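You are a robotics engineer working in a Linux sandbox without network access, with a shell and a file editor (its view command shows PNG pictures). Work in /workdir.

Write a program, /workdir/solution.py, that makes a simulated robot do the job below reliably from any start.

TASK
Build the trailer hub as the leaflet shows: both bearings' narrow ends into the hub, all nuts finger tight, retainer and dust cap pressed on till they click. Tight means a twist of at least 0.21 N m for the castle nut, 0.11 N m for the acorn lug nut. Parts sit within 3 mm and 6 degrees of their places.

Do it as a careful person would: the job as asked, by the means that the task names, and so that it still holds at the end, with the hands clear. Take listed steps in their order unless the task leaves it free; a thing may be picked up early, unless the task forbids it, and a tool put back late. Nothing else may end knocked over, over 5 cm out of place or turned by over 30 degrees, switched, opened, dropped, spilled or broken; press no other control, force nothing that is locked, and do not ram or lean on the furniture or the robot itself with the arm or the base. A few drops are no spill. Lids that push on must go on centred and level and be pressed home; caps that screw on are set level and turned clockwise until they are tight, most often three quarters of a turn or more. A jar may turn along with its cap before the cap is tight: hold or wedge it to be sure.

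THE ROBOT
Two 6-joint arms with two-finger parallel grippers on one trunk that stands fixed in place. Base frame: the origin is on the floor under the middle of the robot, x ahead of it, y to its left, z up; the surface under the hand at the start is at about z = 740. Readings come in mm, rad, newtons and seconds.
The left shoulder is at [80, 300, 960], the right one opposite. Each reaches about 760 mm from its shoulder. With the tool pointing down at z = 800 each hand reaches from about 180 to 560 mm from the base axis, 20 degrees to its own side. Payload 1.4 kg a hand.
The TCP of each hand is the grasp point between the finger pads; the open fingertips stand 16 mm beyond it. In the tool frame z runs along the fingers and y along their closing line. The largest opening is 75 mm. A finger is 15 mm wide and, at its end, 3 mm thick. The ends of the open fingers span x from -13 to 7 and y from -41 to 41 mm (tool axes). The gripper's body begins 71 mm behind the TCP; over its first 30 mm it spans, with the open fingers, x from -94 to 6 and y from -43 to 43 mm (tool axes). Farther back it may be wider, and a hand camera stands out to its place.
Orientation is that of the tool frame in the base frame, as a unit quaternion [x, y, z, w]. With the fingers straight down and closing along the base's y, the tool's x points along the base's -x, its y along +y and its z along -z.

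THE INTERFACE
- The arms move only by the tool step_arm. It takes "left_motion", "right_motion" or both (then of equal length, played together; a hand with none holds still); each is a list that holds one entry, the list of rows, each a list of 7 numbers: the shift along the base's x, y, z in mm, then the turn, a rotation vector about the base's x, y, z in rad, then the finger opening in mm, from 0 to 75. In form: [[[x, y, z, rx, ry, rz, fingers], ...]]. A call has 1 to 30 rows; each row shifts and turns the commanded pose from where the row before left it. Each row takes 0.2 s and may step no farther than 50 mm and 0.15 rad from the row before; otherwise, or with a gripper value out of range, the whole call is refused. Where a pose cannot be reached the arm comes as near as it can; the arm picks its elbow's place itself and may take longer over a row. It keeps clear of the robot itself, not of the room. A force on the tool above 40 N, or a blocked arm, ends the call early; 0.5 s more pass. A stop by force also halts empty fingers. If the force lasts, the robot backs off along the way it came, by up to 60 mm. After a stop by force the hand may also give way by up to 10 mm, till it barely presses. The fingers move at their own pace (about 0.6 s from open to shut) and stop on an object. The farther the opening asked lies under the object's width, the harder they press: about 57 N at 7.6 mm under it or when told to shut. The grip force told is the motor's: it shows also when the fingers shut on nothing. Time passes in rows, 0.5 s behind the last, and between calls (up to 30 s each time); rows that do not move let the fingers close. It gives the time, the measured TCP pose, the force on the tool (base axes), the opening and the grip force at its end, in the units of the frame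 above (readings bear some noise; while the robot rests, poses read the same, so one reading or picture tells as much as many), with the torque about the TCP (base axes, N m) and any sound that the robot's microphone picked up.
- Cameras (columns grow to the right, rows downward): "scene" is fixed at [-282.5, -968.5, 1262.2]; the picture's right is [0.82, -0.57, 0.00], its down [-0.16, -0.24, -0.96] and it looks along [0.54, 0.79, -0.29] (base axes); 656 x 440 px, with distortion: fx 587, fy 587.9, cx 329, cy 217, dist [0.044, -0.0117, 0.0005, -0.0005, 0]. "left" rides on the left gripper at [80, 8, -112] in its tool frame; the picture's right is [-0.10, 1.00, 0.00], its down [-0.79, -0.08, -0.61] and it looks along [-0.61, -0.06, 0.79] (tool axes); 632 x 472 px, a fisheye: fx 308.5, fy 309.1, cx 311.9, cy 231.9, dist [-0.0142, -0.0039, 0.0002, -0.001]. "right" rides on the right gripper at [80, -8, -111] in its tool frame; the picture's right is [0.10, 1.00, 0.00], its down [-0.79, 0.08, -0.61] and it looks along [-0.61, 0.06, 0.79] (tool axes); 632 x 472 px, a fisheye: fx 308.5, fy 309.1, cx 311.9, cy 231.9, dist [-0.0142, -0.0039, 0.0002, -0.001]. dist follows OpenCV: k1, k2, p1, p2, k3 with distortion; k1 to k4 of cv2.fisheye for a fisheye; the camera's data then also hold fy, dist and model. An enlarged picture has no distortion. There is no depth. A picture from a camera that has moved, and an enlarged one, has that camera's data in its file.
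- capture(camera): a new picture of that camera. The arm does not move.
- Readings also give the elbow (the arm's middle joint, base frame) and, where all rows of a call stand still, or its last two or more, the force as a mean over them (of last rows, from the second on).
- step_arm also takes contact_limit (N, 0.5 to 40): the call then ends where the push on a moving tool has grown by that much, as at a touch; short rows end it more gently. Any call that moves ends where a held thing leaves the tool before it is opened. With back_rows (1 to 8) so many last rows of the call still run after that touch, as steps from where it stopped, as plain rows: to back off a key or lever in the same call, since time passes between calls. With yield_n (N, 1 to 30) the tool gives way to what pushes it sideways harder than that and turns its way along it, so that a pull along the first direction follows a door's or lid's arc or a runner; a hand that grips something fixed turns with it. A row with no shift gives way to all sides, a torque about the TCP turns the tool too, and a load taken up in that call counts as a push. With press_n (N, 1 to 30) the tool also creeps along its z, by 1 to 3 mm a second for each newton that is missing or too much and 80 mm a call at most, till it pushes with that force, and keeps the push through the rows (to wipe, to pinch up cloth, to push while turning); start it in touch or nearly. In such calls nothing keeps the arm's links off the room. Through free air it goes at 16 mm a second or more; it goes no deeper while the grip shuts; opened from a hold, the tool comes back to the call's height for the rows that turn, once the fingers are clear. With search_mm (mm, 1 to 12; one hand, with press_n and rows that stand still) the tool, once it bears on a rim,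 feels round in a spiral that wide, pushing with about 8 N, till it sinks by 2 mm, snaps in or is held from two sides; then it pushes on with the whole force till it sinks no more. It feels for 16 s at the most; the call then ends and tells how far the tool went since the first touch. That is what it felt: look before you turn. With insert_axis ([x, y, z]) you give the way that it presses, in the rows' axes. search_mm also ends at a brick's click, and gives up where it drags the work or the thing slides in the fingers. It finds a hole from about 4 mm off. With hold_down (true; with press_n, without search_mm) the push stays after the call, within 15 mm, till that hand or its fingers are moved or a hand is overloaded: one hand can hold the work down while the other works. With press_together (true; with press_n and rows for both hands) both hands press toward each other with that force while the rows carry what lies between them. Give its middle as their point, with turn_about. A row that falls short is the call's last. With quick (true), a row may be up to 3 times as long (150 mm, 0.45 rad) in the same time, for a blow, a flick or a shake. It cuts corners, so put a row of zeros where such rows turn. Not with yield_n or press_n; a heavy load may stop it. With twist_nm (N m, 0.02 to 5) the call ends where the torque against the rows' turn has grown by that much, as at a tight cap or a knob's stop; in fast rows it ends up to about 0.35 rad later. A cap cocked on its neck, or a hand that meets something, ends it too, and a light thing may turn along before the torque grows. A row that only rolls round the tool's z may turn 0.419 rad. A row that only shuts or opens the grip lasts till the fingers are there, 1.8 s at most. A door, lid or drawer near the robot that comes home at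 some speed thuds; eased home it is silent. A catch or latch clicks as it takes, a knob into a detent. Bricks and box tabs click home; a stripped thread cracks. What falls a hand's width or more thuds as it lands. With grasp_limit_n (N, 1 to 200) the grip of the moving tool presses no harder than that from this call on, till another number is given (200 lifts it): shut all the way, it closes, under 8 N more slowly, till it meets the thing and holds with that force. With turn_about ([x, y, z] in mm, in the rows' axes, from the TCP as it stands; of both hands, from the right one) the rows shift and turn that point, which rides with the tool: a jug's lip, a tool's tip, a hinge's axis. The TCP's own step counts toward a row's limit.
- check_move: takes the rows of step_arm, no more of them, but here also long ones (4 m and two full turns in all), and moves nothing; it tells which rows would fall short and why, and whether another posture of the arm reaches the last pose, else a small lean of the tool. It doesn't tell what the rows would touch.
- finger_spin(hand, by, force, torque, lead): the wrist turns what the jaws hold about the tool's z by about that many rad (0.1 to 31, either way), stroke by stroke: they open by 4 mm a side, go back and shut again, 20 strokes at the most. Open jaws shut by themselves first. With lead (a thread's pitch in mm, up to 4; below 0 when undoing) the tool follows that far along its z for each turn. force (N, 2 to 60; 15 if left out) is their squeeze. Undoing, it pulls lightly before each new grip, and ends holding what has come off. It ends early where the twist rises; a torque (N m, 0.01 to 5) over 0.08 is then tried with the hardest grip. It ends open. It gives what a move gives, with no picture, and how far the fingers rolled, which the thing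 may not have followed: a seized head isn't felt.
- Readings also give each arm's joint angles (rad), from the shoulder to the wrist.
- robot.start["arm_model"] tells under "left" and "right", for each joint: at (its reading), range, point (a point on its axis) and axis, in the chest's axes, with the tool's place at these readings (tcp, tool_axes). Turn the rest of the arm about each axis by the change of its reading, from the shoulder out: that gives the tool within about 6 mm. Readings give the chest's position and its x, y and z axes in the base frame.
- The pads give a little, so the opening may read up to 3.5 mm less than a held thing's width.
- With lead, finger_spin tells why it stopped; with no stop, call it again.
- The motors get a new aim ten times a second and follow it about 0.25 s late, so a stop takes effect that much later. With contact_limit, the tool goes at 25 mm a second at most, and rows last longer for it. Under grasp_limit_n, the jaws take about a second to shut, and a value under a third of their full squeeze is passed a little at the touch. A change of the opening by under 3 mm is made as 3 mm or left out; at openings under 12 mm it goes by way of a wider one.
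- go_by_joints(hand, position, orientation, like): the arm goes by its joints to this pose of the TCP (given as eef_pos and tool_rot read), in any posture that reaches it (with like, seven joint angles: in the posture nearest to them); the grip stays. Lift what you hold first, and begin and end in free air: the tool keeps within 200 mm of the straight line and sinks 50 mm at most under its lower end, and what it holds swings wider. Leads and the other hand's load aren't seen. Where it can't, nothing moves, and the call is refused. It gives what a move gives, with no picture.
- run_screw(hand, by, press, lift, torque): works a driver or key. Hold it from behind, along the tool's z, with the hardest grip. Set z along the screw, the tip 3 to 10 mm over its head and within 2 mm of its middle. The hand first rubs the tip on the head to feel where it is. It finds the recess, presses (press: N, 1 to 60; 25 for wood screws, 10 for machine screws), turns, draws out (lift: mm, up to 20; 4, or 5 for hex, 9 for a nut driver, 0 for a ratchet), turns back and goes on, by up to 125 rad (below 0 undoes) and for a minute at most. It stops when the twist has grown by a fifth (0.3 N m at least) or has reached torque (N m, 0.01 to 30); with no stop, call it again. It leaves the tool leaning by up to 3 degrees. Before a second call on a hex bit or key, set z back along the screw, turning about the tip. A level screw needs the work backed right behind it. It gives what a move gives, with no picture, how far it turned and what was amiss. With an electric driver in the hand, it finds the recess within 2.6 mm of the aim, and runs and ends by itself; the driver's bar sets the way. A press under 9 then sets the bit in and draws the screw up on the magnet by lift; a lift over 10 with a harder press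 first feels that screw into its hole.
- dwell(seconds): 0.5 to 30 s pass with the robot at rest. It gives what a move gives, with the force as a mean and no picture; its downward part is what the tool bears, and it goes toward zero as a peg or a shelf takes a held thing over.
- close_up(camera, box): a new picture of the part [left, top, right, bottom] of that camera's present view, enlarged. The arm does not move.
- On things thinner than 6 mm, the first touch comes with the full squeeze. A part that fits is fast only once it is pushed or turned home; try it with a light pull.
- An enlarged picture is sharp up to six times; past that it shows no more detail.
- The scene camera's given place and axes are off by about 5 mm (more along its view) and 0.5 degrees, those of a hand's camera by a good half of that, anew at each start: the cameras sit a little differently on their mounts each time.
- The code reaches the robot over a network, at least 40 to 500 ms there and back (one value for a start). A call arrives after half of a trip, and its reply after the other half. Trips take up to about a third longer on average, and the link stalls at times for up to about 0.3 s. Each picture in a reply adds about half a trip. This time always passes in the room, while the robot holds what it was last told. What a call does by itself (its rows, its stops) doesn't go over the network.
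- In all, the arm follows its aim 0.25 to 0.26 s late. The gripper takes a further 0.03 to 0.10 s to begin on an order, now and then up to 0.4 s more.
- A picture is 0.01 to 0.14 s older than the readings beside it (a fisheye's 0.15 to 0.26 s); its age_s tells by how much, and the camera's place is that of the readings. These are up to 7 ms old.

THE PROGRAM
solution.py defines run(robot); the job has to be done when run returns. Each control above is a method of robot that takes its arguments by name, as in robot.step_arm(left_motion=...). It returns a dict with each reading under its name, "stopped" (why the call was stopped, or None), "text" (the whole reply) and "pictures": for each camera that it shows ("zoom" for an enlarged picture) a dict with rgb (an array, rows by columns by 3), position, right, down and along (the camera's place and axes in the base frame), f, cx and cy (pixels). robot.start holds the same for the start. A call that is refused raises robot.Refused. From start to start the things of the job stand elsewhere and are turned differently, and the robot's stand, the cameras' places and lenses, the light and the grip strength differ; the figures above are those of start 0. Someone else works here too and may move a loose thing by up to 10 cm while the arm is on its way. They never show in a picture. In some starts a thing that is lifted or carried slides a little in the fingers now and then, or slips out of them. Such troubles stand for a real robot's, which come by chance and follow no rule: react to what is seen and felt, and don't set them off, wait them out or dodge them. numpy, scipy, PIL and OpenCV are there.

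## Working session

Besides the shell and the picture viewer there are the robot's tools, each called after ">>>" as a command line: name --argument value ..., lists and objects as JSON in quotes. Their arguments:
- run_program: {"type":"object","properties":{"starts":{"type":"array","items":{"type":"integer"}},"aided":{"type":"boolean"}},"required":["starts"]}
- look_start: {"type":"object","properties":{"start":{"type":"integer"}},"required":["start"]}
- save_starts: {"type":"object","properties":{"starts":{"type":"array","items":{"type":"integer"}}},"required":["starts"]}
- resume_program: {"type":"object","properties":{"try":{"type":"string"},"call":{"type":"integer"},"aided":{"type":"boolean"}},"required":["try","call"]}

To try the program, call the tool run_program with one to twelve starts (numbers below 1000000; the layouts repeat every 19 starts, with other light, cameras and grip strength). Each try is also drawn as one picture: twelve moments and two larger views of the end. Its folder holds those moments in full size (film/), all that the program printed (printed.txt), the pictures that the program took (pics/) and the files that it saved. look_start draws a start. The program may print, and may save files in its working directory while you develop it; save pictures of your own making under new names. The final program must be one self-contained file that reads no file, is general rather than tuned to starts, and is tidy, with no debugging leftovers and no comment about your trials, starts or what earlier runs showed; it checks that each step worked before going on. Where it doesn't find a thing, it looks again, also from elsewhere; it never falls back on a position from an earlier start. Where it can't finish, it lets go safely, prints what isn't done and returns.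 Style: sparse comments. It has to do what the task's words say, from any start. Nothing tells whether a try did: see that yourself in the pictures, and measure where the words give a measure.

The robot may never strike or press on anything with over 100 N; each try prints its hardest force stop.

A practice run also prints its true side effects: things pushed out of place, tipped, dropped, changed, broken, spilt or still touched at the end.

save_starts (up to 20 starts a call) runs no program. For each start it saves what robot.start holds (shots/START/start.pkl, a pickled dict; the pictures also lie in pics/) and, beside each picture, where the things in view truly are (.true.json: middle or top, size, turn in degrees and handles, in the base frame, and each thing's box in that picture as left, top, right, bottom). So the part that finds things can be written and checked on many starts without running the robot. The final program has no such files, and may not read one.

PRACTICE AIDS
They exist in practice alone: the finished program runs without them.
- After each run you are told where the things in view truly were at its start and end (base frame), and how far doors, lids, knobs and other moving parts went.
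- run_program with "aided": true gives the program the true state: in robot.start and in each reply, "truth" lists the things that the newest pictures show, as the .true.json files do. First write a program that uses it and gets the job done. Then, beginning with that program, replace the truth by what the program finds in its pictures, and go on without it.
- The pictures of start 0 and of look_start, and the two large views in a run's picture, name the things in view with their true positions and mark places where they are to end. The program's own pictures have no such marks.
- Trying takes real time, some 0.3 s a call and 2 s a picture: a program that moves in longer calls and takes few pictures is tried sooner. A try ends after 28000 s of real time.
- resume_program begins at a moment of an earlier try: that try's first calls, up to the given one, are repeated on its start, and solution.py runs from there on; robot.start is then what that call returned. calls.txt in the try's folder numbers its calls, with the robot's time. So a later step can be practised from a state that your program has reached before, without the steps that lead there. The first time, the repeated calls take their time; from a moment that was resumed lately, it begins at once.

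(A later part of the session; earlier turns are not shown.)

```bash
cd /workdir; ls; wc -l src/*.py; cat src/8_fit.py
```

```text
bak
build.py
dev
m.sh
pics
raw.sh
runs
shots
solution.py
src
st.sh
start0
    79 src/1_geometry.py
   184 src/2_shapes.py
   156 src/3_pictures.py
   301 src/4_arm.py
   122 src/5_room.py
   100 src/6_job.py
   438 src/6b_survey.py
   459 src/7_skills.py
   431 src/8_fit.py
   339 src/9_run.py
  2609 total
# ---------------------------------------------------------------- putting the parts on

class Step:
    """How a part goes on, in heights of its lower face: where it meets a rim, is let go and ends."""

    def __init__(self, kind, mouth, low, seat, lean=12, over=164.0, twist=0.0, pitch=0.0, turns=0.0, stud=None):
        self.kind, self.mouth, self.low, self.seat = kind, mouth, low, seat
        self.lean, self.over, self.twist, self.pitch, self.stud = lean, over, twist, pitch, stud
        self.thing, self.free, self.turned, self.proofs = None, 2 * np.pi * turns, 0.0, 0


def leaflet():
    return [Step(seal, 67.8, 58.5, 57.4, lean=-15), Step(inner, 130.9, 80, 67.8), Step(hub, None, 59, 57.5, over=167),
            Step(outer, 130.9, 125.8, 117.7), Step(washer, 149.3, 139, 132.2),
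            Step(castle, 149.3, 141, 135, twist=0.55, pitch=1.5, turns=3.3),
            Step(retainer, 151.3, 142, 138.3, over=168), Step(cap, 132.5, 129.7, 128.5, over=168),
            *(Step(lug, 128, 119, 109.6, over=150, twist=0.25, pitch=1.27, turns=5.6, stud=stud) for stud in (1, 3, 0, 2, 4))]


GAP = 3.0
SIXTH = np.pi / 3
HEADINGS = np.arange(36) * 10 * DEGREE
Wrench = collections.namedtuple("Wrench", "hold gape first span")


def runs(free):
    """For each of a ring of places, how many free ones follow it downward and upward."""
    twice = np.r_[free, free].astype(int)
    count = lambda row: int(np.cumprod(row[1:len(free)]).sum())
    return [(count(twice[i + len(free)::-1]), count(twice[i:])) for i in range(len(free))]


def eased(arc):
    """The angles of a brisk turn that starts and ends softly."""
    rows = np.arange(int(abs(arc) / 0.28) + 3)
    pace = np.minimum(rows, rows[::-1]).clip(None, 2) + 1
    return arc * np.cumsum(pace) / pace.sum()


def stud_toward(pose, way):
    """How nearly, from 0 to 1, a stud of the hub points some way; away from the shoulder it would be hard to reach."""
    return math.cos(2.5 * (bearing_of(pose.R[:, 0]) - bearing_of(way))) ** 2


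class Assembly(Handling):
    def __init__(self, robot):
        super().__init__(robot)
        self.steps = leaflet()

    def base(self, step, hub_pose=None):
        """The pose, at the table's level, of the axis that a step's part goes on."""
        if step.kind is not lug and hub_pose is None:
            return self.stand.pose
        offset = STUDS[step.stud] * [1, 1, 0] if step.kind is lug else np.zeros(3)
        return (hub_pose or self.hub.pose) @ Pose(offset - 57.5 * Z)

    def sight(self, hand, step, picture):
        """The step's axis as a picture shows it."""
        if not self.hub:
            others = self.screens(hand) + [(t.kind.shape, t.pose) for t in self.mounted]
            ray = unit(self.stand.centre - picture.pose.p)
            pose, score = locate(picture, stand, [self.stand.pose.shifted(ray * d) for d in (0, -6, 6)], 8, (8, 0.04), others)
            log('  stand', pose and pose @ (130 * Z) - self.stand.pose @ (130 * Z))  #dev
            if score < 0.3:
                raise Trouble("cannot make out the stand")
            self.sightings.append((hand, hand.read, self.stand, hand.pose.inv @ pose))
            return pose
        worn = [Placed(piece, self.hub.pose.inv @ t.pose) for t in self.mounted if t.kind in (cap, lug) for piece in t.kind.shape]
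        whole, others = Kind(hub.name, HUB + worn, hub.radius, hub.height + 30 * bool(worn), grain=hub.grain), self.screens(hand)
        if not worn:
            others += [(STAND[4:5], self.stand.pose)] + [(t.kind.shape, t.pose) for t in self.mounted if t.kind in (castle, retainer)]
        ray = unit(self.hub.centre - picture.pose.p)
        pose, score = locate(picture, whole, [self.hub.pose.shifted(ray * d) for d in (0, -5, 5)], 8, (6, 0.04), others)
        for enough, widest, margin in ((0.62, 35, 0.02), (0.47, 105, 0.08))[:1 + bool(worn)]:
            if score < enough:
                guesses = [self.hub.pose.turned(about(2, a * DEGREE)) for a in range(-widest, widest + 1, 7)]
                spun = locate(picture, whole, guesses, 12, (6, 0.04), others, tries=4)
                pose, score = spun if spun[1] > score + margin else (pose, score)
        if score < 0.4:
            raise Trouble("cannot make out the hub")
        spun = about(2, bearing_of(pose.R[:, 0]) - bearing_of(self.hub.pose.R[:, 0]))
        log('  hub', pose @ (90 * Z) - self.hub.pose @ (90 * Z), 'tilt', angle(pose.axis, Z) / DEGREE, 'spun', rotvec(spun)[2] / DEGREE, score)  #dev
        for thing in self.mounted:
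            if thing.kind in (hub, lug):
                thing.pose = thing.pose.turned(spun, self.stand.pose.p)
        return self.base(step, pose)

    def view_of_work(self, hand, step):
        spots = [(self.hub.pose @ (55 * Z), 85) if self.hub else (self.stand.pose @ ((step.mouth or 70) * 0.6 * Z), 100)]
        if hand.held:
            spots.append((hand.part @ (step.kind.middle * Z), step.kind.span + 10))
        return hand.look(*spots)

    def headings(self, hand, step, hold, heights, opening):
        """The postures, at some heights, that hold a part on its axis at each heading, and the room that each leaves."""
        base, hold = Pose(self.base(step).p), self.squared(hold)
        tools = [[base @ Pose(h * Z, about(2, heading)) @ hold.inv for h in heights] for heading in HEADINGS]
        postures = np.array([[hand.inverse(tool) for tool in column] for column in tools])
        reached, rooms = hand.ease(postures).min(1) > 0.04, np.full(len(HEADINGS), -np.inf)
        if reached.any():
            room = self.room(hand, postures[reached].reshape(-1, 6), opening, laden=False)
            rooms[reached] = room.reshape(-1, len(heights)).min(1)
        return postures, rooms

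    def behind_cap(self, point, eye):
        return any(CAP[0].hides(t.pose.inv @ [point], t.pose.inv @ eye)[0] for t in self.mounted if t.kind is cap)

    def unhidden(self, pose, eye):
        """The share of a lug nut's outline that the cap leaves in view."""
        caps = [(CAP, t.pose) for t in self.mounted if t.kind is cap]
        return len(outline_of(LUG, pose, eye, caps)[0]) / len(outline_of(LUG, pose, eye)[0])

    def approach(self, hand, step, hold, margin=0.8):
        """The best (cost, tool pose) from which to bring a part down, held so."""
        heights = step.over, (step.over + step.low) / 2, step.low
        postures, rooms = self.headings(hand, step, hold, heights, step.kind.width + 6)
        options, free = [], rooms > margin
        for q, ok, (down, up) in zip(postures, free, runs(free)):
            eye = hand.forward(q[-1]) @ hand.mount.p
            if ok and not (step.kind is lug and self.behind_cap(self.base(step) @ (129 * Z), eye)):
                tool, cost = hand.forward(q[0]), comfort(q) + 0.3 * max(0, 3 - min(down, up))
                if step.kind is hub:
                    cost += 1.5 * stud_toward(tool @ hold, tool.p - shoulder(hand.side))
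                options.append((cost, tool))
        return min(options, key=lambda option: option[0]) if options else None

    def mountable(self, step, choosy):
        """A function that lists, for a thing, the left hand's grasps with which it can go on."""
        most, worst = (50, np.inf) if not choosy else (50, 2.4) if step.kind is lug else (37, np.inf)

        @functools.lru_cache(None)
        def cost_of(lean):
            if not -50 <= lean <= most or (step.kind is hub and not 0 <= lean <= 25):
                return None
            R = tool_axes(0, lean * DEGREE)
            found = self.approach(self.left, step, Pose(max(step.kind.pinch, 7) * Z - R @ PINCH, R).inv)
            return found[0] + abs(lean - step.lean) / 16 if found and found[0] < worst else None

        def rated(grasp, thing):
            cost = cost_of(lean_of(grasp.tool.inv @ thing.pose))
            if step.kind is hub:
                cost += 1.5 * stud_toward(thing.pose, -grasp.tool.R[:, 0])
            return grasp._replace(cost=grasp.cost + cost)

        return lambda thing: [rated(grasp, thing) for grasp in self.grasps(self.left, thing, lambda lean: cost_of(lean) is not None)]

    def align(self, hand, step, height, aside=0.0, tolerance=0.9):
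        """Bring the held part level and on its axis, as far over a height as the shoulder will then lower it."""
        for attempt in range(5):
            picture = self.view_of_work(hand, step)
            self.feel(hand, picture)
            part, target = hand.part, self.sight(hand, step, picture)
            target = target.shifted(aside * unit(hand.pose.R[:, 0] * [1, 1, 0]))
            place = target @ (height * Z) - GAP * hand.drift(hand.hold.p)[:3]
            miss, tilt = part.p - place, angle(part.axis, target.axis)
            log('  align', miss, tilt / DEGREE); import devtools; devtools.compare(hand, step, target)  #dev
            if np.linalg.norm(miss[:2]) < tolerance + 0.15 * attempt and abs(miss[2]) < 2 and tilt < 1.8 * DEGREE:
                break
            if step.kind is seal and height > step.mouth and hand.width > 45:
                break  # It has sprung round on the spindle, and would fall if drawn off again.
            goal = Pose(place, swing(part.axis, target.axis) @ part.R) @ hand.hold.inv
            if np.linalg.norm(miss) > 3 or tilt > 2 * DEGREE:
                hand.line(goal, step=10)
            hand.settle(goal, hand.hold.p, rounds=3)
        return target

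    @staticmethod
    def height(hand, target):
        return (target.inv @ hand.part.p)[2]

    @staticmethod
    def astray(hand, target):
        return np.linalg.norm((target.inv @ hand.part.p)[:2])

    def wriggle(self, hand, pivot, wobble):
        """Turn the held part to and fro and spiral round a point, bearing on it lightly, so that it finds its way."""
        start = hand.pose.shifted(pivot - hand.part.p)
        phases = np.linspace(0, 1, 17)[1:]
        for extent in (0.4, 0.25, 0.12, 0.0):
            poses = [start.turned(about(2, -extent * math.sin(2 * np.pi * t)), pivot)
                     .shifted(wobble * math.sin(np.pi * t) * np.array([math.cos(12 * t), math.sin(12 * t), 0])) for t in phases]
            postures = np.array([hand.inverse(pose) for pose in poses])
            rooms = self.room(hand, np.vstack([hand.q, postures]), hand.width, laden=False)
            if hand.ease(postures).min() > -0.02 and rooms.min() > min(rooms[0], 3) - wobble - 0.5:
                break
        hand.follow(postures, rest=1, force=-4 * Z)

    def sink(self, hand, target, height, stride):
        """Lower the held part along its axis toward a height; tells how high it is then."""
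        catches = 0
        for _ in range(40):
            before = self.height(hand, target)
            depth = min(stride, before - height + 1.5)
            if before < height + 0.5 or catches > 2 or self.astray(hand, target) > 9:
                break
            if stride < 5:
                hand.dip(depth, hand.hold.p)
            else:
                hand.line(Pose(target @ ((before - depth) * Z), hand.part.R) @ hand.hold.inv, step=6, rest=1)
            log('  sink', target.inv @ hand.part.p, hand.force)  #dev
            if before - self.height(hand, target) < 0.4 * depth:
                catches += 1
                self.wriggle(hand, target @ (self.height(hand, target) * Z), 1.2 * catches)
                log('  wriggled', target.inv @ hand.part.p, hand.force)  #dev
        reached = self.height(hand, target)
        hand.relax()
        return reached

    def enter(self, hand, step):
        """Feed the held part in past its rim; where it will not go, try a little to either side."""
        depth = min(6.0, step.mouth - step.low)
        for aside in (0, -1.6, 1.6, -3, 3):
            target = self.align(hand, step, step.mouth, aside)
            hand.dip(self.height(hand, target) - step.mouth + 1, hand.hold.p)
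            self.sink(hand, target, step.mouth - depth, 3.5)
            picture = self.view_of_work(hand, step)
            self.feel(hand, picture)
            target = self.sight(hand, step, picture)
            height = self.height_seen(hand.part, step.kind, target, picture)
            log('  entered', target.inv @ hand.part.p, 'height', height, 'tilt', angle(hand.part.axis, target.axis) / DEGREE); import devtools; devtools.compare(hand, step, target)  #dev
            astray, tilt = self.astray(hand, target), angle(hand.part.axis, target.axis)
            if height + 0.4 * max(0, astray - 2.5) < step.mouth - 0.6 * depth and astray < 7 and tilt < 8 * DEGREE:
                return target
            rise, before = step.mouth + GAP + 1 - min(height, step.mouth), hand.part.p[2]
            hand.line(hand.pose.shifted(rise * Z), step=4)
            if step.twist and rise > 8 and hand.part.p[2] < before + 0.4 * rise:
                hand.relax()
                return target  # It has caught its thread.
        raise Trouble("the " + step.kind.name + " will not go on")

    @staticmethod
    def height_seen(pose, kind, target, picture, size=0.3):
        """The height of a part on an axis, by its line of sight more than by its apparent size."""
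        centre, ray = target.inv @ (pose @ (kind.middle * Z)), unit(pose.p - picture.pose.p) @ target.R
        slide = -(centre[:2] @ ray[:2]) / (ray[:2] @ ray[:2] + size)
        return centre[2] + slide * ray[2] - kind.middle

    def bring_on(self, step):
        hand = self.left
        plan = self.approach(hand, step, hand.hold) or self.approach(hand, step, hand.hold, -1.5)
        if not plan:
            raise Trouble("held badly")
        self.travel(hand, plan[1])
        if step.kind is hub:
            self.feel(hand, hand.look((hand.part @ (50 * Z), 90)))
            target = self.stand.pose
            goal = Pose(target @ (155 * Z), swing(hand.part.axis, Z) @ hand.part.R) @ hand.hold.inv
            hand.line(goal, step=8)
            hand.settle(goal, hand.hold.p, rounds=3)
        else:
            top = 151.5 if step.kind is cap else 149.3
            if step.kind is not lug and step.mouth < top - 5:
                target = self.align(hand, step, top + 3, tolerance=2.2)
                if self.sink(hand, target, step.mouth + GAP + 3, 16) > step.mouth + GAP + 8:
                    raise Trouble("caught on the spindle")
            target = self.enter(hand, step)
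        if step.low < (step.mouth or 200) - 7:
            height = self.sink(hand, target, step.low, 14 if step.kind in (hub, inner) else 3.5)
            if height > step.low + (3 if step.kind is castle else 4.5) and step.kind in (hub, seal, castle, lug):
                raise Trouble("the " + step.kind.name + " has caught")

    def wrench(self, step):
        """The hold on a nut with which the hand can turn it farthest, and the heading to start from."""
        best = None
        for (play, higher), lean in itertools.product(((15, 0), (10, 0), (9, 2.5))[:2 + (step.kind is lug)], np.arange(-10, 41, 5)):
            R, gape = tool_axes(0, lean * DEGREE), step.kind.width + play
            hold = Pose(((24 if step.kind is lug else 10.5) + higher) * Z - R @ PINCH, R).inv
            postures, rooms = self.headings(self.left, step, hold, (step.seat, step.seat + 7), gape)
            steady = postures[:, :, 2].min(1) > STEADY_ELBOW
            for usable, penalty in ((steady & (rooms > 4), 0), (steady & (rooms > 0.8), 5), (rooms > 4, 4), (rooms > 0.8, 9)):
                for i, (down, _) in enumerate(runs(usable)):
                    worth = min(down, 19) + play / 2 - abs(lean - 10) / 8 - comfort(postures[i]) - comfort(postures[i - down])
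                    worth -= penalty + higher + 8 * (down < 7) + 4 * (down < 6)
                    if usable[i] and down >= 4 and (not best or worth > best[0]):
                        best = worth, Wrench(hold, gape, HEADINGS[i], min(down, 19) * 10 * DEGREE)
        if not best:
            raise Trouble("no room to turn the " + step.kind.name)
        log('  wrench', lean_of(best[1].hold), best[1].gape, best[1].first / DEGREE, best[1].span / DEGREE)  #dev
        return best[1]

    @staticmethod
    def twist(hand, step, angles, **options):
        """Turn the fingers clockwise about a nut's axis, down its thread; tells whether they were stopped."""
        start, pivot = hand.pose, hand.part.p
        postures = [hand.inverse(start.turned(about(2, -a), pivot).shifted(-a * step.pitch / 2 / np.pi * Z)) for a in angles]
        step.turned += angles[-1]
        try:
            hand.follow(postures, force=-1.5 * Z, **options)
        except Trouble as trouble:
            if not re.search("torque|left the tool|short", str(trouble)):
                raise
            return True
        return False

    def stroke(self, hand, step, arc):
        """Turn a nut on with a light grip, briskly while it has thread to spare; tells whether it may have come tight."""
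        brisk = min(arc, step.free - step.turned)
        # Ending between two flats, the jaws stand wider if the nut has stayed behind.
        pieces = [min(brisk, (brisk - 0.26) // SIXTH * SIXTH + SIXTH - 0.26)] if brisk > 0.6 else []
        if brisk < arc or not pieces:
            pieces += [0.42] * max(int((arc - sum(pieces)) / 0.42), not pieces)
        hand.opening = step.kind.width - 5.5
        for k, piece in enumerate(pieces):
            pivot, before = hand.part.p, hand.part  #dev
            angles = eased(piece) if piece > 0.45 else [piece / 2, piece]
            stopped = self.twist(hand, step, angles, wait=0 if k else 2, rest=1, quick=True)
            log('  stroke', piece / DEGREE, (-rotvec(hand.part.R @ before.R.T)[2] / DEGREE + 30) % 360 - 30, stopped, 'w', hand.width, 'drift', hand.part.p - pivot, hand.torque(hand.part.p)[2], 'count', step.turned / DEGREE); import devtools; devtools.tell(hand, step.kind.name, above=830)  #dev
            if stopped or abs(hand.width - step.kind.width + 0.7) > 0.9 or hand.torque(hand.part.p)[2] > 0.17:
                return True
        return False

    def tighten(self, hand, step):
        """Turn a nut on, little by little, with the full grip; tells whether it withstands the step's twist."""
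        hand.grip(step.kind.width - 9)
        start, pivot, narrowest = hand.pose, hand.part.p, hand.width
        for arc in (0.12, 0.24, 0.36, 0.48):
            turned = -rotvec(hand.pose.R @ start.R.T)[2]
            self.twist(hand, step, [arc - turned], rest=3)
            torque, narrowest = hand.torque(pivot)[2], min(narrowest, hand.width)
            log('  tighten', arc, -rotvec(hand.pose.R @ start.R.T)[2], 'w', hand.width, 'torque', torque, hand.force); import devtools; devtools.tell(hand, step.kind.name, above=830)  #dev
            if not self.grasped(hand, step.kind) or (turned > 0.05 and torque < 0.13):
                break
            if torque > step.twist or (torque > 0.17 and hand.width > narrowest + 1):
                return True
        return False

    def start_thread(self, step):
        """Give a nut that has just been put on as much of a turn as there is room for."""
        hand = self.left
        hand.hold, step.turned = self.squared(hand.hold), 0.0
        free = self.headings(hand, step, hand.hold, (step.low,), step.kind.width + 8)[1] > 0.8
        room = runs(free)[round(bearing_of(hand.part.R[:, 0]) / DEGREE / 10) % 36][0]
        if room > 2 and abs(lean_of(hand.hold)) < 30:
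            self.twist(hand, step, np.arange(1, min(room - 2, 12) + 1) * 8 * DEGREE, rest=1, twist_nm=0.2)

    def regrip(self, nut, wrench, near, look):
        """Bring the open fingers round a nut's flats, as far back as they may go; tells by how much they fall short."""
        hand, slack = self.left, max(0.1, SIXTH - wrench.span + 0.2)
        hand.opening = wrench.gape
        if hand.adrift:
            hand.grip(wrench.gape)
            hand.anchor()

        def goal(short):
            return Pose(nut.pose.p, about(2, wrench.first - max(-0.1, short))) @ wrench.hold.inv

        short = (wrench.first - bearing_of(nut.pose.R[:, 0]) + slack) % SIXTH - slack
        if near:
            back = (wrench.first - bearing_of((hand.pose @ wrench.hold).R[:, 0]) + 0.5) % (2 * np.pi) - 0.5 - max(-0.1, short)
            hand.follow([hand.inverse(goal(short).turned(about(2, a - back), nut.pose.p)) for a in eased(back)],
                        wait=2, quick=True)
        else:
            self.travel(hand, max((goal(short).shifted(h * Z) for h in (20, 13, 6)), key=lambda pose: hand.ease(hand.inverse(pose)) > 0))
        for attempt in range(5):
            if look and not self.behind_cap(nut.centre + 8 * Z, hand.eye.p):
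                try:
                    seen = self.see(hand, nut, 8)
                except Missing:
                    break
                nut.pose = Pose(seen.p, about(2, bearing_of(seen.R[:, 0])))
                short += wrapped(6 * (wrench.first - bearing_of(seen.R[:, 0]) - short)) / 6
                short += SIXTH * (short < -slack - 0.1) - SIXTH * (short > wrench.span - 0.1)
            miss = (hand.pose @ wrench.hold).inv @ goal(short) @ wrench.hold
            turned, room = abs(bearing_of(miss.R[:, 0])), 2.8 + attempt / 2
            log('  regrip', miss.p, bearing_of(miss.R[:, 0]) / DEGREE, 'look' * bool(look), 'short', short / DEGREE)  #dev
            if (abs(miss.p + 0.3 * Z) < (room, min(room, (wrench.gape - nut.kind.width) / 2 - 1.5), room - 0.5)).all() and turned < 0.15:
                hand.hold = hand.pose.inv @ Pose(nut.pose.p, (hand.pose @ wrench.hold).R)
                return max(-0.1, short)
            if np.linalg.norm(miss.p[:2]) > 16:
                break
            look = np.linalg.norm(miss.p) > 8 or turned > 0.3
            if look or turned > 0.12:
                hand.line(goal(short), step=8)
            hand.settle(goal(short), weights=(0.6, 0.6, 0.6), rounds=2)
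        raise Trouble("cannot get a grip on the " + nut.kind.name)

    def screw(self, step, nut):
        """Run a nut down, stroke by stroke, till it withstands the step's twist."""
        hand, wrench, stiff = self.left, self.wrench(step), step.turned >= step.free
        for count in range(60):
            short, before = self.regrip(nut, wrench, count > 0, stiff or count % 3 == 0), step.turned
            if stiff and self.tighten(hand, step):
                hand.grip(wrench.gape)
                return self.withdraw(hand, 30)
            stiff = hand.torque(nut.pose.p)[2] > 0.17 if stiff else self.stroke(hand, step, wrench.span - short)
            sunk = (step.turned - before) * step.pitch / 2 / np.pi
            nut.pose = Pose(nut.pose.p - sunk * Z, about(2, bearing_of(hand.part.R[:, 0])))
            if step.turned > step.free + 8 * np.pi:
                break
        step.turned = step.free
        raise Trouble("the " + nut.kind.name + " does not come tight")

    def catches(self):
        return [step for step in self.steps if step.thing and step.kind in (retainer, cap)]

    def clicked(self):
        """Whether one more click has been heard than the mounted parts account for."""
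        return self.left.clicks > len(self.catches())

    def press_home(self, step):
        """Press on a part with the fingertips: on the seal lightly, on the others till they click."""
        hand, kind, top = self.left, step.kind, step.seat + step.kind.height
        tip, leans = np.array([-3 if kind is seal else 2, 0, 16.0]), (-15, -25) if kind is seal else (0, 10, 20, 30)
        way = Step(kind, None, top + 3, 0, over=max(top + 20, step.over))
        options = [self.approach(hand, way, Pose(-R @ tip, R).inv) for R in (tool_axes(0, lean * DEGREE) for lean in leans)]
        if not any(options):
            raise Trouble("no room to press the " + kind.name)
        tool = min(((plan[0] + 0.5 * k, plan[1]) for k, plan in enumerate(options) if plan), key=lambda plan: plan[0])[1]
        hand.opening = {seal: 41.0, retainer: 25.0, cap: 13.0}[kind]
        self.travel(hand, tool)
        if way.over > top + 24:
            hand.line(tool.shifted((top + 24 - way.over) * Z), step=12)
        spot = self.sight(hand, step, self.view_of_work(hand, step)) @ (top * Z)
        for attempt in range(3):
            goal = Pose(spot - (6 + attempt) * hand.drift(tip)[:3] - tool.R @ tip, tool.R)
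            if attempt:
                hand.line(hand.pose.shifted(10 * Z))
            hand.line(goal, step=8)
            hand.settle(goal, tip, rounds=3)
            self.touch_down(hand, tip, 12)
            if np.linalg.norm((hand.pose @ tip - spot)[:2]) < 2.5 + attempt / 2:
                break
        with contextlib.suppress(Trouble):
            for force in (10, 18) if kind is seal else (10, 18, 25, 31, 37, 43, 49):
                if not self.clicked():
                    hand.push(force, tip)
                log('  push', force, hand.pose @ tip - spot, hand.force, hand.clicks)  #dev
        hand.relax()
        self.withdraw(hand, 25)
```

```bash
cd /workdir; cat src/9_run.py
```

```text
# ---------------------------------------------------------------- the job

MISHAPS = (Trouble, ArithmeticError, LookupError, ValueError, cv2.error)


class Job(Assembly):
    def candidates(self, kind):
        """The loose things of a kind; for want of one bearing, the other is taken as lying upside down."""
        if kind in self.lacking() and (kind is not lug or all(t.kind is not lug for t in self.things)):
            self.survey()
        bearings = [t for t in self.things if t.kind in (inner, outer)]
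        if kind in (inner, outer) and bearings and all(t.kind is not kind for t in bearings):
            bearings[-1].kind, bearings[-1].pose = kind, bearings[-1].pose @ Pose(kind.height * Z, about(0, np.pi))
        things = [t for t in self.things if t.kind is kind]
        if not things:
            raise Trouble("cannot find the " + kind.name)
        return things

    def shift(self, things, worth):
        """Move the first of some things that can be got at, or else one that hems them in, or else push one."""
        def apart(other):
            return min(np.linalg.norm(other.centre - thing.centre) for thing in things) - other.kind.span

        for thing in things:
            if len(self.flops_at(thing)) % 4 == 3:
                with contextlib.suppress(Blocked):
                    return self.nudge(thing)
        neighbours = [t for t in sorted(self.things, key=apart) if t not in things and apart(t) < 90]
        for thing, bold in [(t, False) for t in things + neighbours] + [(t, True) for t in things]:
            with contextlib.suppress(Blocked):
                return self.restage(thing, worth if thing in things else self.handiness, bold)
        for thing in things:
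            with contextlib.suppress(Blocked):
                return self.nudge(thing)
        raise Blocked(things[0])

    def clear_round_spindle(self):
        """Take away what would be hard to reach once the hub is on."""
        def apart(thing):
            return np.linalg.norm((thing.centre - self.stand.centre)[:2])

        for last in (False, False, False, True):
            self.mounted += [Thing(hub, self.stand.pose @ Pose(57.5 * Z)), Thing(cap, self.stand.pose @ Pose(128.5 * Z))]
            near = [t for t in self.things if t.kind is not hub and apart(t) < 220
                    and (apart(t) < 100 or all(len(self.grasps(hand, t, from_above)) < 6 for hand in self.hands))]
            del self.mounted[-2:]
            for thing in (thing for thing in near if thing in self.things):
                try:
                    self.shift([thing], self.handiness)
                except Blocked:
                    if last and apart(thing) < 100 and self.setbacks < 6:
                        raise

    def fetch(self, step):
        """Get a step's part into the left hand, held so that it can go on."""
        direct, anyhow = self.mountable(step, choosy=True), self.mountable(step, choosy=False)

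        def worth(thing):
            options = direct(thing)
            return cheapest(options).cost if options else 9 + self.handiness(thing)

        for moves in range(6):
            things = sorted(self.candidates(step.kind), key=lambda t: worth(t) + self.random.uniform(0, 3 * self.setbacks))
            for choices in (direct, anyhow)[:1 + (moves > 1 or self.setbacks > 0)]:
                if choices(things[0]):
                    return self.take(self.left, things[0], choices)
            self.shift(things, worth)
        raise Trouble("cannot get the " + step.kind.name + " ready")

    def spot(self, step, least):
        """The pose on its axis in which a step's part shows from here, if it does."""
        hand, kind = self.left, step.kind
        picture = hand.look((self.base(step) @ (110 * Z), 100 if kind is not lug else 130))
        if kind is hub:
            target, others = self.stand.pose, self.screens(hand) + [(STAND[4:5], self.stand.pose)]
        else:
            try:
                target = self.sight(hand, step, picture)
            except Trouble:
                return None
            shift = target @ self.base(step).inv
            others = self.screens(hand) + [(STAND[4:5], shift @ self.stand.pose)] * (kind not in (cap, lug)) + [
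                (t.kind.shape, shift @ t.pose) for t in self.mounted if t.kind is (cap if kind is lug else hub)]
        heights = np.arange(step.seat, (step.mouth or 100) + 6, 7)
        guesses = [pose for h in heights for pose in kind.spins(target @ Pose(h * Z))]
        pose, score = locate(picture, kind, guesses, 9, (4, 0.06), others, tries=5)
        if score < 0.55 and kind is not hub:
            guesses = [kind.posed(target @ ((h + kind.middle + 4) * Z), axis, spin) for h in heights[-3:]
                       for axis in axes_at((16, 32), 8) for spin in (0, np.pi / 6)[:1 + bool(kind.sides)]]
            cocked = locate(picture, kind, guesses, 9, (4, 0.1), others, tries=6)
            pose, score = cocked if cocked[1] > max(score + 0.1, 0.5) else (pose, score)
        if score > least and (kind is not lug or self.unhidden(pose, picture.pose.p) > 0.55):
            seen, ray = target.inv @ pose, unit(pose.p - picture.pose.p) @ target.R
            height = seen.p[2] if kind is hub else self.height_seen(pose, kind, target, picture, 0.1)
            log('  inspect', kind.name, 'height', height, 'seat', step.seat, seen.p, 'tilt', angle(seen.axis, Z) / DEGREE, score)  #dev
            if angle(seen.axis, Z) > 8 * DEGREE:
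                return self.base(step) @ seen
            if height > step.seat - 2.5 or kind is hub:
                return self.base(step) @ seen.shifted(ray * (height - seen.p[2]) / ray[2])

    def sits(self, step, pose, highest):
        """Whether a part lies level on its axis, below a height."""
        seen = self.base(step).inv @ pose
        return seen.p[2] < highest and angle(seen.axis, Z) < 8 * DEGREE and np.linalg.norm(seen.p[:2]) < 8

    def inspect(self, step, highest, least=0.4):
        """The pose of a step's part, or None; what looks amiss from here is looked at from elsewhere too."""
        hand, poses = self.left, []
        for variant in range(4):
            steep = angle(hand.eye.p - self.base(step) @ (step.seat * Z), Z) < 22 * DEGREE
            far = np.linalg.norm(hand.pose.p - self.base(step) @ (step.over * Z)) > 70
            if variant or steep or far or not self.shows(hand, hand.pose, step):
                self.face(hand, step, variant)
            pose = self.spot(step, least)
            if pose and (self.sits(step, pose, highest) or any(np.linalg.norm(pose.p - other.p) < 4 for other in poses)):
                return pose
            poses += filter(None, [pose])
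        return poses[-1] if poses else None

    def shows(self, hand, tool, step, share=0.8):
        """Whether the camera has a step's place, and most of the hub, in view."""
        view, place = Picture(hand.lens, tool @ hand.mount), self.base(step) @ Pose(step.seat * Z)
        clear = step.kind is not lug or self.unhidden(place, view.pose.p) > share
        return clear and (not self.hub or share_in_view(view, self.hub) > 0.85)

    def face(self, hand, step, variant):
        """Bring the camera to where it has a step's place in clear view."""
        point = (self.base(step).p + self.stand.pose.p) / 2 + (step.seat + 10) * Z
        ahead = bearing_of(point - shoulder(hand.side)) + (0, -0.6, 0.6, 0)[variant]
        views = itertools.product(range(190, 320, 25), range(20, 56, 5), np.arange(-8, 9) * 0.25)
        views = sorted(views, key=lambda v: v[0] / 8 + abs(v[1] - (40, 40, 40, 28)[variant]) + 20 * abs(v[2]))
        for share, (far, slant, aside) in itertools.product((0.9, 0.65), views):
            pose = self.viewpoint(hand, point, far, slant * DEGREE, ahead + aside)
            if self.usable(hand, pose) and self.shows(hand, pose, step, share):
                hand.opening = 75.0
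                return self.travel(hand, pose)
        raise Trouble("no view of the " + step.kind.name)

    def judge(self, step, aim, highest):
        """Tell whether a part has come down to a height; if it is askew, or above another, it counts as loose again."""
        pose = self.inspect(step, aim)
        thing, self.started = self.started, None
        if pose is None:
            raise Missing(thing)
        thing.pose = pose
        if not self.sits(step, pose, highest):
            self.things.append(thing)
            raise Trouble("the " + step.kind.name + " sits askew")
        self.started = thing
        return self.sits(step, pose, aim)

    def put_on(self, step):
        """Fetch a step's part, set it on its axis and let go."""
        hand, kind, earlier = self.left, step.kind, len(self.catches())
        if not hand.held:
            if kind is hub:
                self.clear_round_spindle()
                self.calibrate(hand)
            self.fetch(step)
        hand.clicks = min(hand.clicks, earlier)
        self.bring_on(step)
        if kind is cap and hand.clicks < earlier:  # It has knocked the retainer off its catch.
            self.withdraw(hand)
            return self.set_down(hand)
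        if step.twist:
            self.start_thread(step)
        self.started = hand.held
        self.things.remove(self.started)
        # The fingers that hold the outer bearing have little room in the hub's mouth.
        self.let_go(hand, 30, 2 if kind is outer else 9)

    def tamp(self, step):
        """Press the seal down where it has stuck on its way."""
        for _ in range(3):
            pose = self.inspect(step, step.seat + 2)
            if not pose or self.sits(step, pose, step.seat + 2) or np.linalg.norm((pose.p - self.base(step).p)[:2]) > 10:
                return
            self.press_home(step)

    def run_down(self, step):
        """Screw a nut home. Once it has borne the twist, it is on its thread whatever it looks like."""
        if not step.proofs:
            self.judge(step, step.low + 4, step.low + 4)
        self.screw(step, self.started)
        step.proofs += 1
        pose = self.inspect(step, step.seat + 2.5)
        plain = pose and self.sits(step, pose, step.mouth)
        if plain:
            self.started.pose = pose
        if not (plain and self.sits(step, pose, step.seat + 2.5)) and step.proofs < (5 if plain else 2):
            raise Trouble("the " + step.kind.name + " is not home")

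    def click_in(self, step):
        hand, earlier = self.left, len(self.catches())
        self.judge(step, step.low + 4, step.low + 4)
        if not self.clicked():
            self.press_home(step)
        if not self.judge(step, step.seat + 2.5, step.low + 4):
            hand.clicks = min(hand.clicks, earlier)
            raise Trouble("the " + step.kind.name + " is not home")
        if not self.clicked() and self.setbacks < 2:
            raise Trouble("the " + step.kind.name + " has not clicked")
        hand.clicks = earlier + 1

    def fit(self, step):
        """Take a step on from wherever it stands, and check it."""
        if not self.started:
            self.put_on(step)
        if not self.started:
            return
        if step.twist:
            self.run_down(step)
        elif step.kind in (retainer, cap):
            self.click_in(step)
        else:
            if step.kind is seal:
                self.tamp(step)
            self.judge(step, step.seat + 3.5, step.seat + 3.5)
        thing = step.thing = self.started
        thing.pose = Pose(self.base(step) @ (step.seat * Z), about(2, bearing_of(thing.pose.R[:, 0])))
        self.mounted.append(thing)
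        self.started, self.hub = None, thing if step.kind is hub else self.hub

    def get_clear(self, hand):
        """Draw a hand up from its work; gives what it turns out not to hold any more."""
        thing = hand.held
        if thing and thing.kind is seal and self.on_spindle(hand.part.p) and hand.part.p[2] < TABLE + 145:
            self.let_go(hand)  # Drawn off the spindle, it would spring away.
        for first in (True, False):
            hand.call("dwell", seconds=0.5)
            if hand.held and not self.grasped(hand, thing.kind):
                hand.held = None
            if first:
                if not hand.held and hand.opening < hand.width + 2:
                    hand.grip(hand.width + 10)
                with contextlib.suppress(Trouble):
                    self.withdraw(hand, 30)
        return None if hand.held else thing

    def recover(self, step, trouble):
        """Get clear, and find out anew where things are."""
        lost = [(trouble.thing, trouble.thing.centre)] if isinstance(trouble, Missing) else []
        for hand in self.hands:
            if hand.held or hand.pose.p[2] < TABLE + 175:
                lost += [(thing, hand.pose.p) for thing in [self.get_clear(hand)] if thing]
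        for hand in (hand for hand in self.hands if hand.held):
            thing = hand.held
            keep = hand is self.left and thing.kind is step.kind and self.setbacks % 2 and "badly" not in str(trouble)
            try:
                self.feel(hand, hand.look((hand.part @ (thing.kind.middle * Z), thing.kind.span + 25)))
            except Trouble:
                keep = False
                if thing.kind is seal:
                    self.let_go(hand)
                    lost.append((thing, hand.pose.p))
            if hand.held and not keep:
                self.set_down(hand)
        for thing, point in lost:
            self.things = [t for t in self.things if t is not thing]
            self.started = None if thing is self.started else self.started
            due, near = thing.kind is step.kind, np.linalg.norm((point - self.base(step).p)[:2]) < 45
            if due and near and self.setbacks % 5 and self.inspect(step, 200, 0.5):
                self.started = thing
                continue
            self.survey(first=[point])
            if due and thing.kind in self.lacking() and self.inspect(step, 200, 0.45):
                self.started = thing

    def set_down(self, hand):
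        hand.held.pose = hand.part
        self.put(hand, self.rests(hand.held, self.handiness))

    def persist(self, step):
        trouble = None
        for self.setbacks in range(16):
            try:
                if trouble:
                    self.recover(step, trouble)
                return self.fit(step)
            except MISHAPS as again:
                trouble = again
                import traceback; log('TROUBLE', step.kind.name, self.setbacks, repr(trouble), [f.name for f in traceback.extract_tb(again.__traceback__)][1:]); self.checkpoint('trouble')  #dev
        raise trouble

    def build(self):
        for hand in self.hands:
            hand.anchor()
            hand.line(hand.pose.shifted([0, 0, 950 - hand.pose.p[2]]))
        for last in (False, False, True):
            try:
                self.get_bearings()
                break
            except MISHAPS:
                import traceback; log('TROUBLE bearings', traceback.format_exc())  #dev
                if last:
                    raise
        self.survey()
        self.checkpoint('surveyed')  #dev
        self.assemble()

    def undone(self):
        return [step for step in self.steps if not step.thing]

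    def assemble(self):
        for _ in range(2 * len(self.steps)):
            if not self.undone():
                return
            log('STEP', len(self.mounted), self.undone()[0].kind.name)  #dev
            self.persist(self.undone()[0])
            if self.left.clicks < len(self.catches()):
                popped = self.catches()[-1]
                self.started, popped.thing = popped.thing, None
                self.mounted.remove(self.started)
            self.checkpoint('step%d' % (len(self.mounted) - 1))  #dev

    def checkpoint(self, name):  #dev
        pass  #dev

    def leave(self):
        """Set down what is held and draw both hands back."""
        for hand in self.hands:
            with contextlib.suppress(*MISHAPS):
                if hand.held:
                    self.withdraw(hand)
                    self.set_down(hand)
        for hand in self.hands:
            with contextlib.suppress(*MISHAPS):
                self.make_way(hand)


def run(robot):
    job = Job(robot)
    try:
        job.build()
    except MISHAPS as mishap:
        print("Stopped:", mishap)
    job.leave()
    if job.undone():
        print("Not fitted:", ", ".join(step.kind.name for step in job.undone()))
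```

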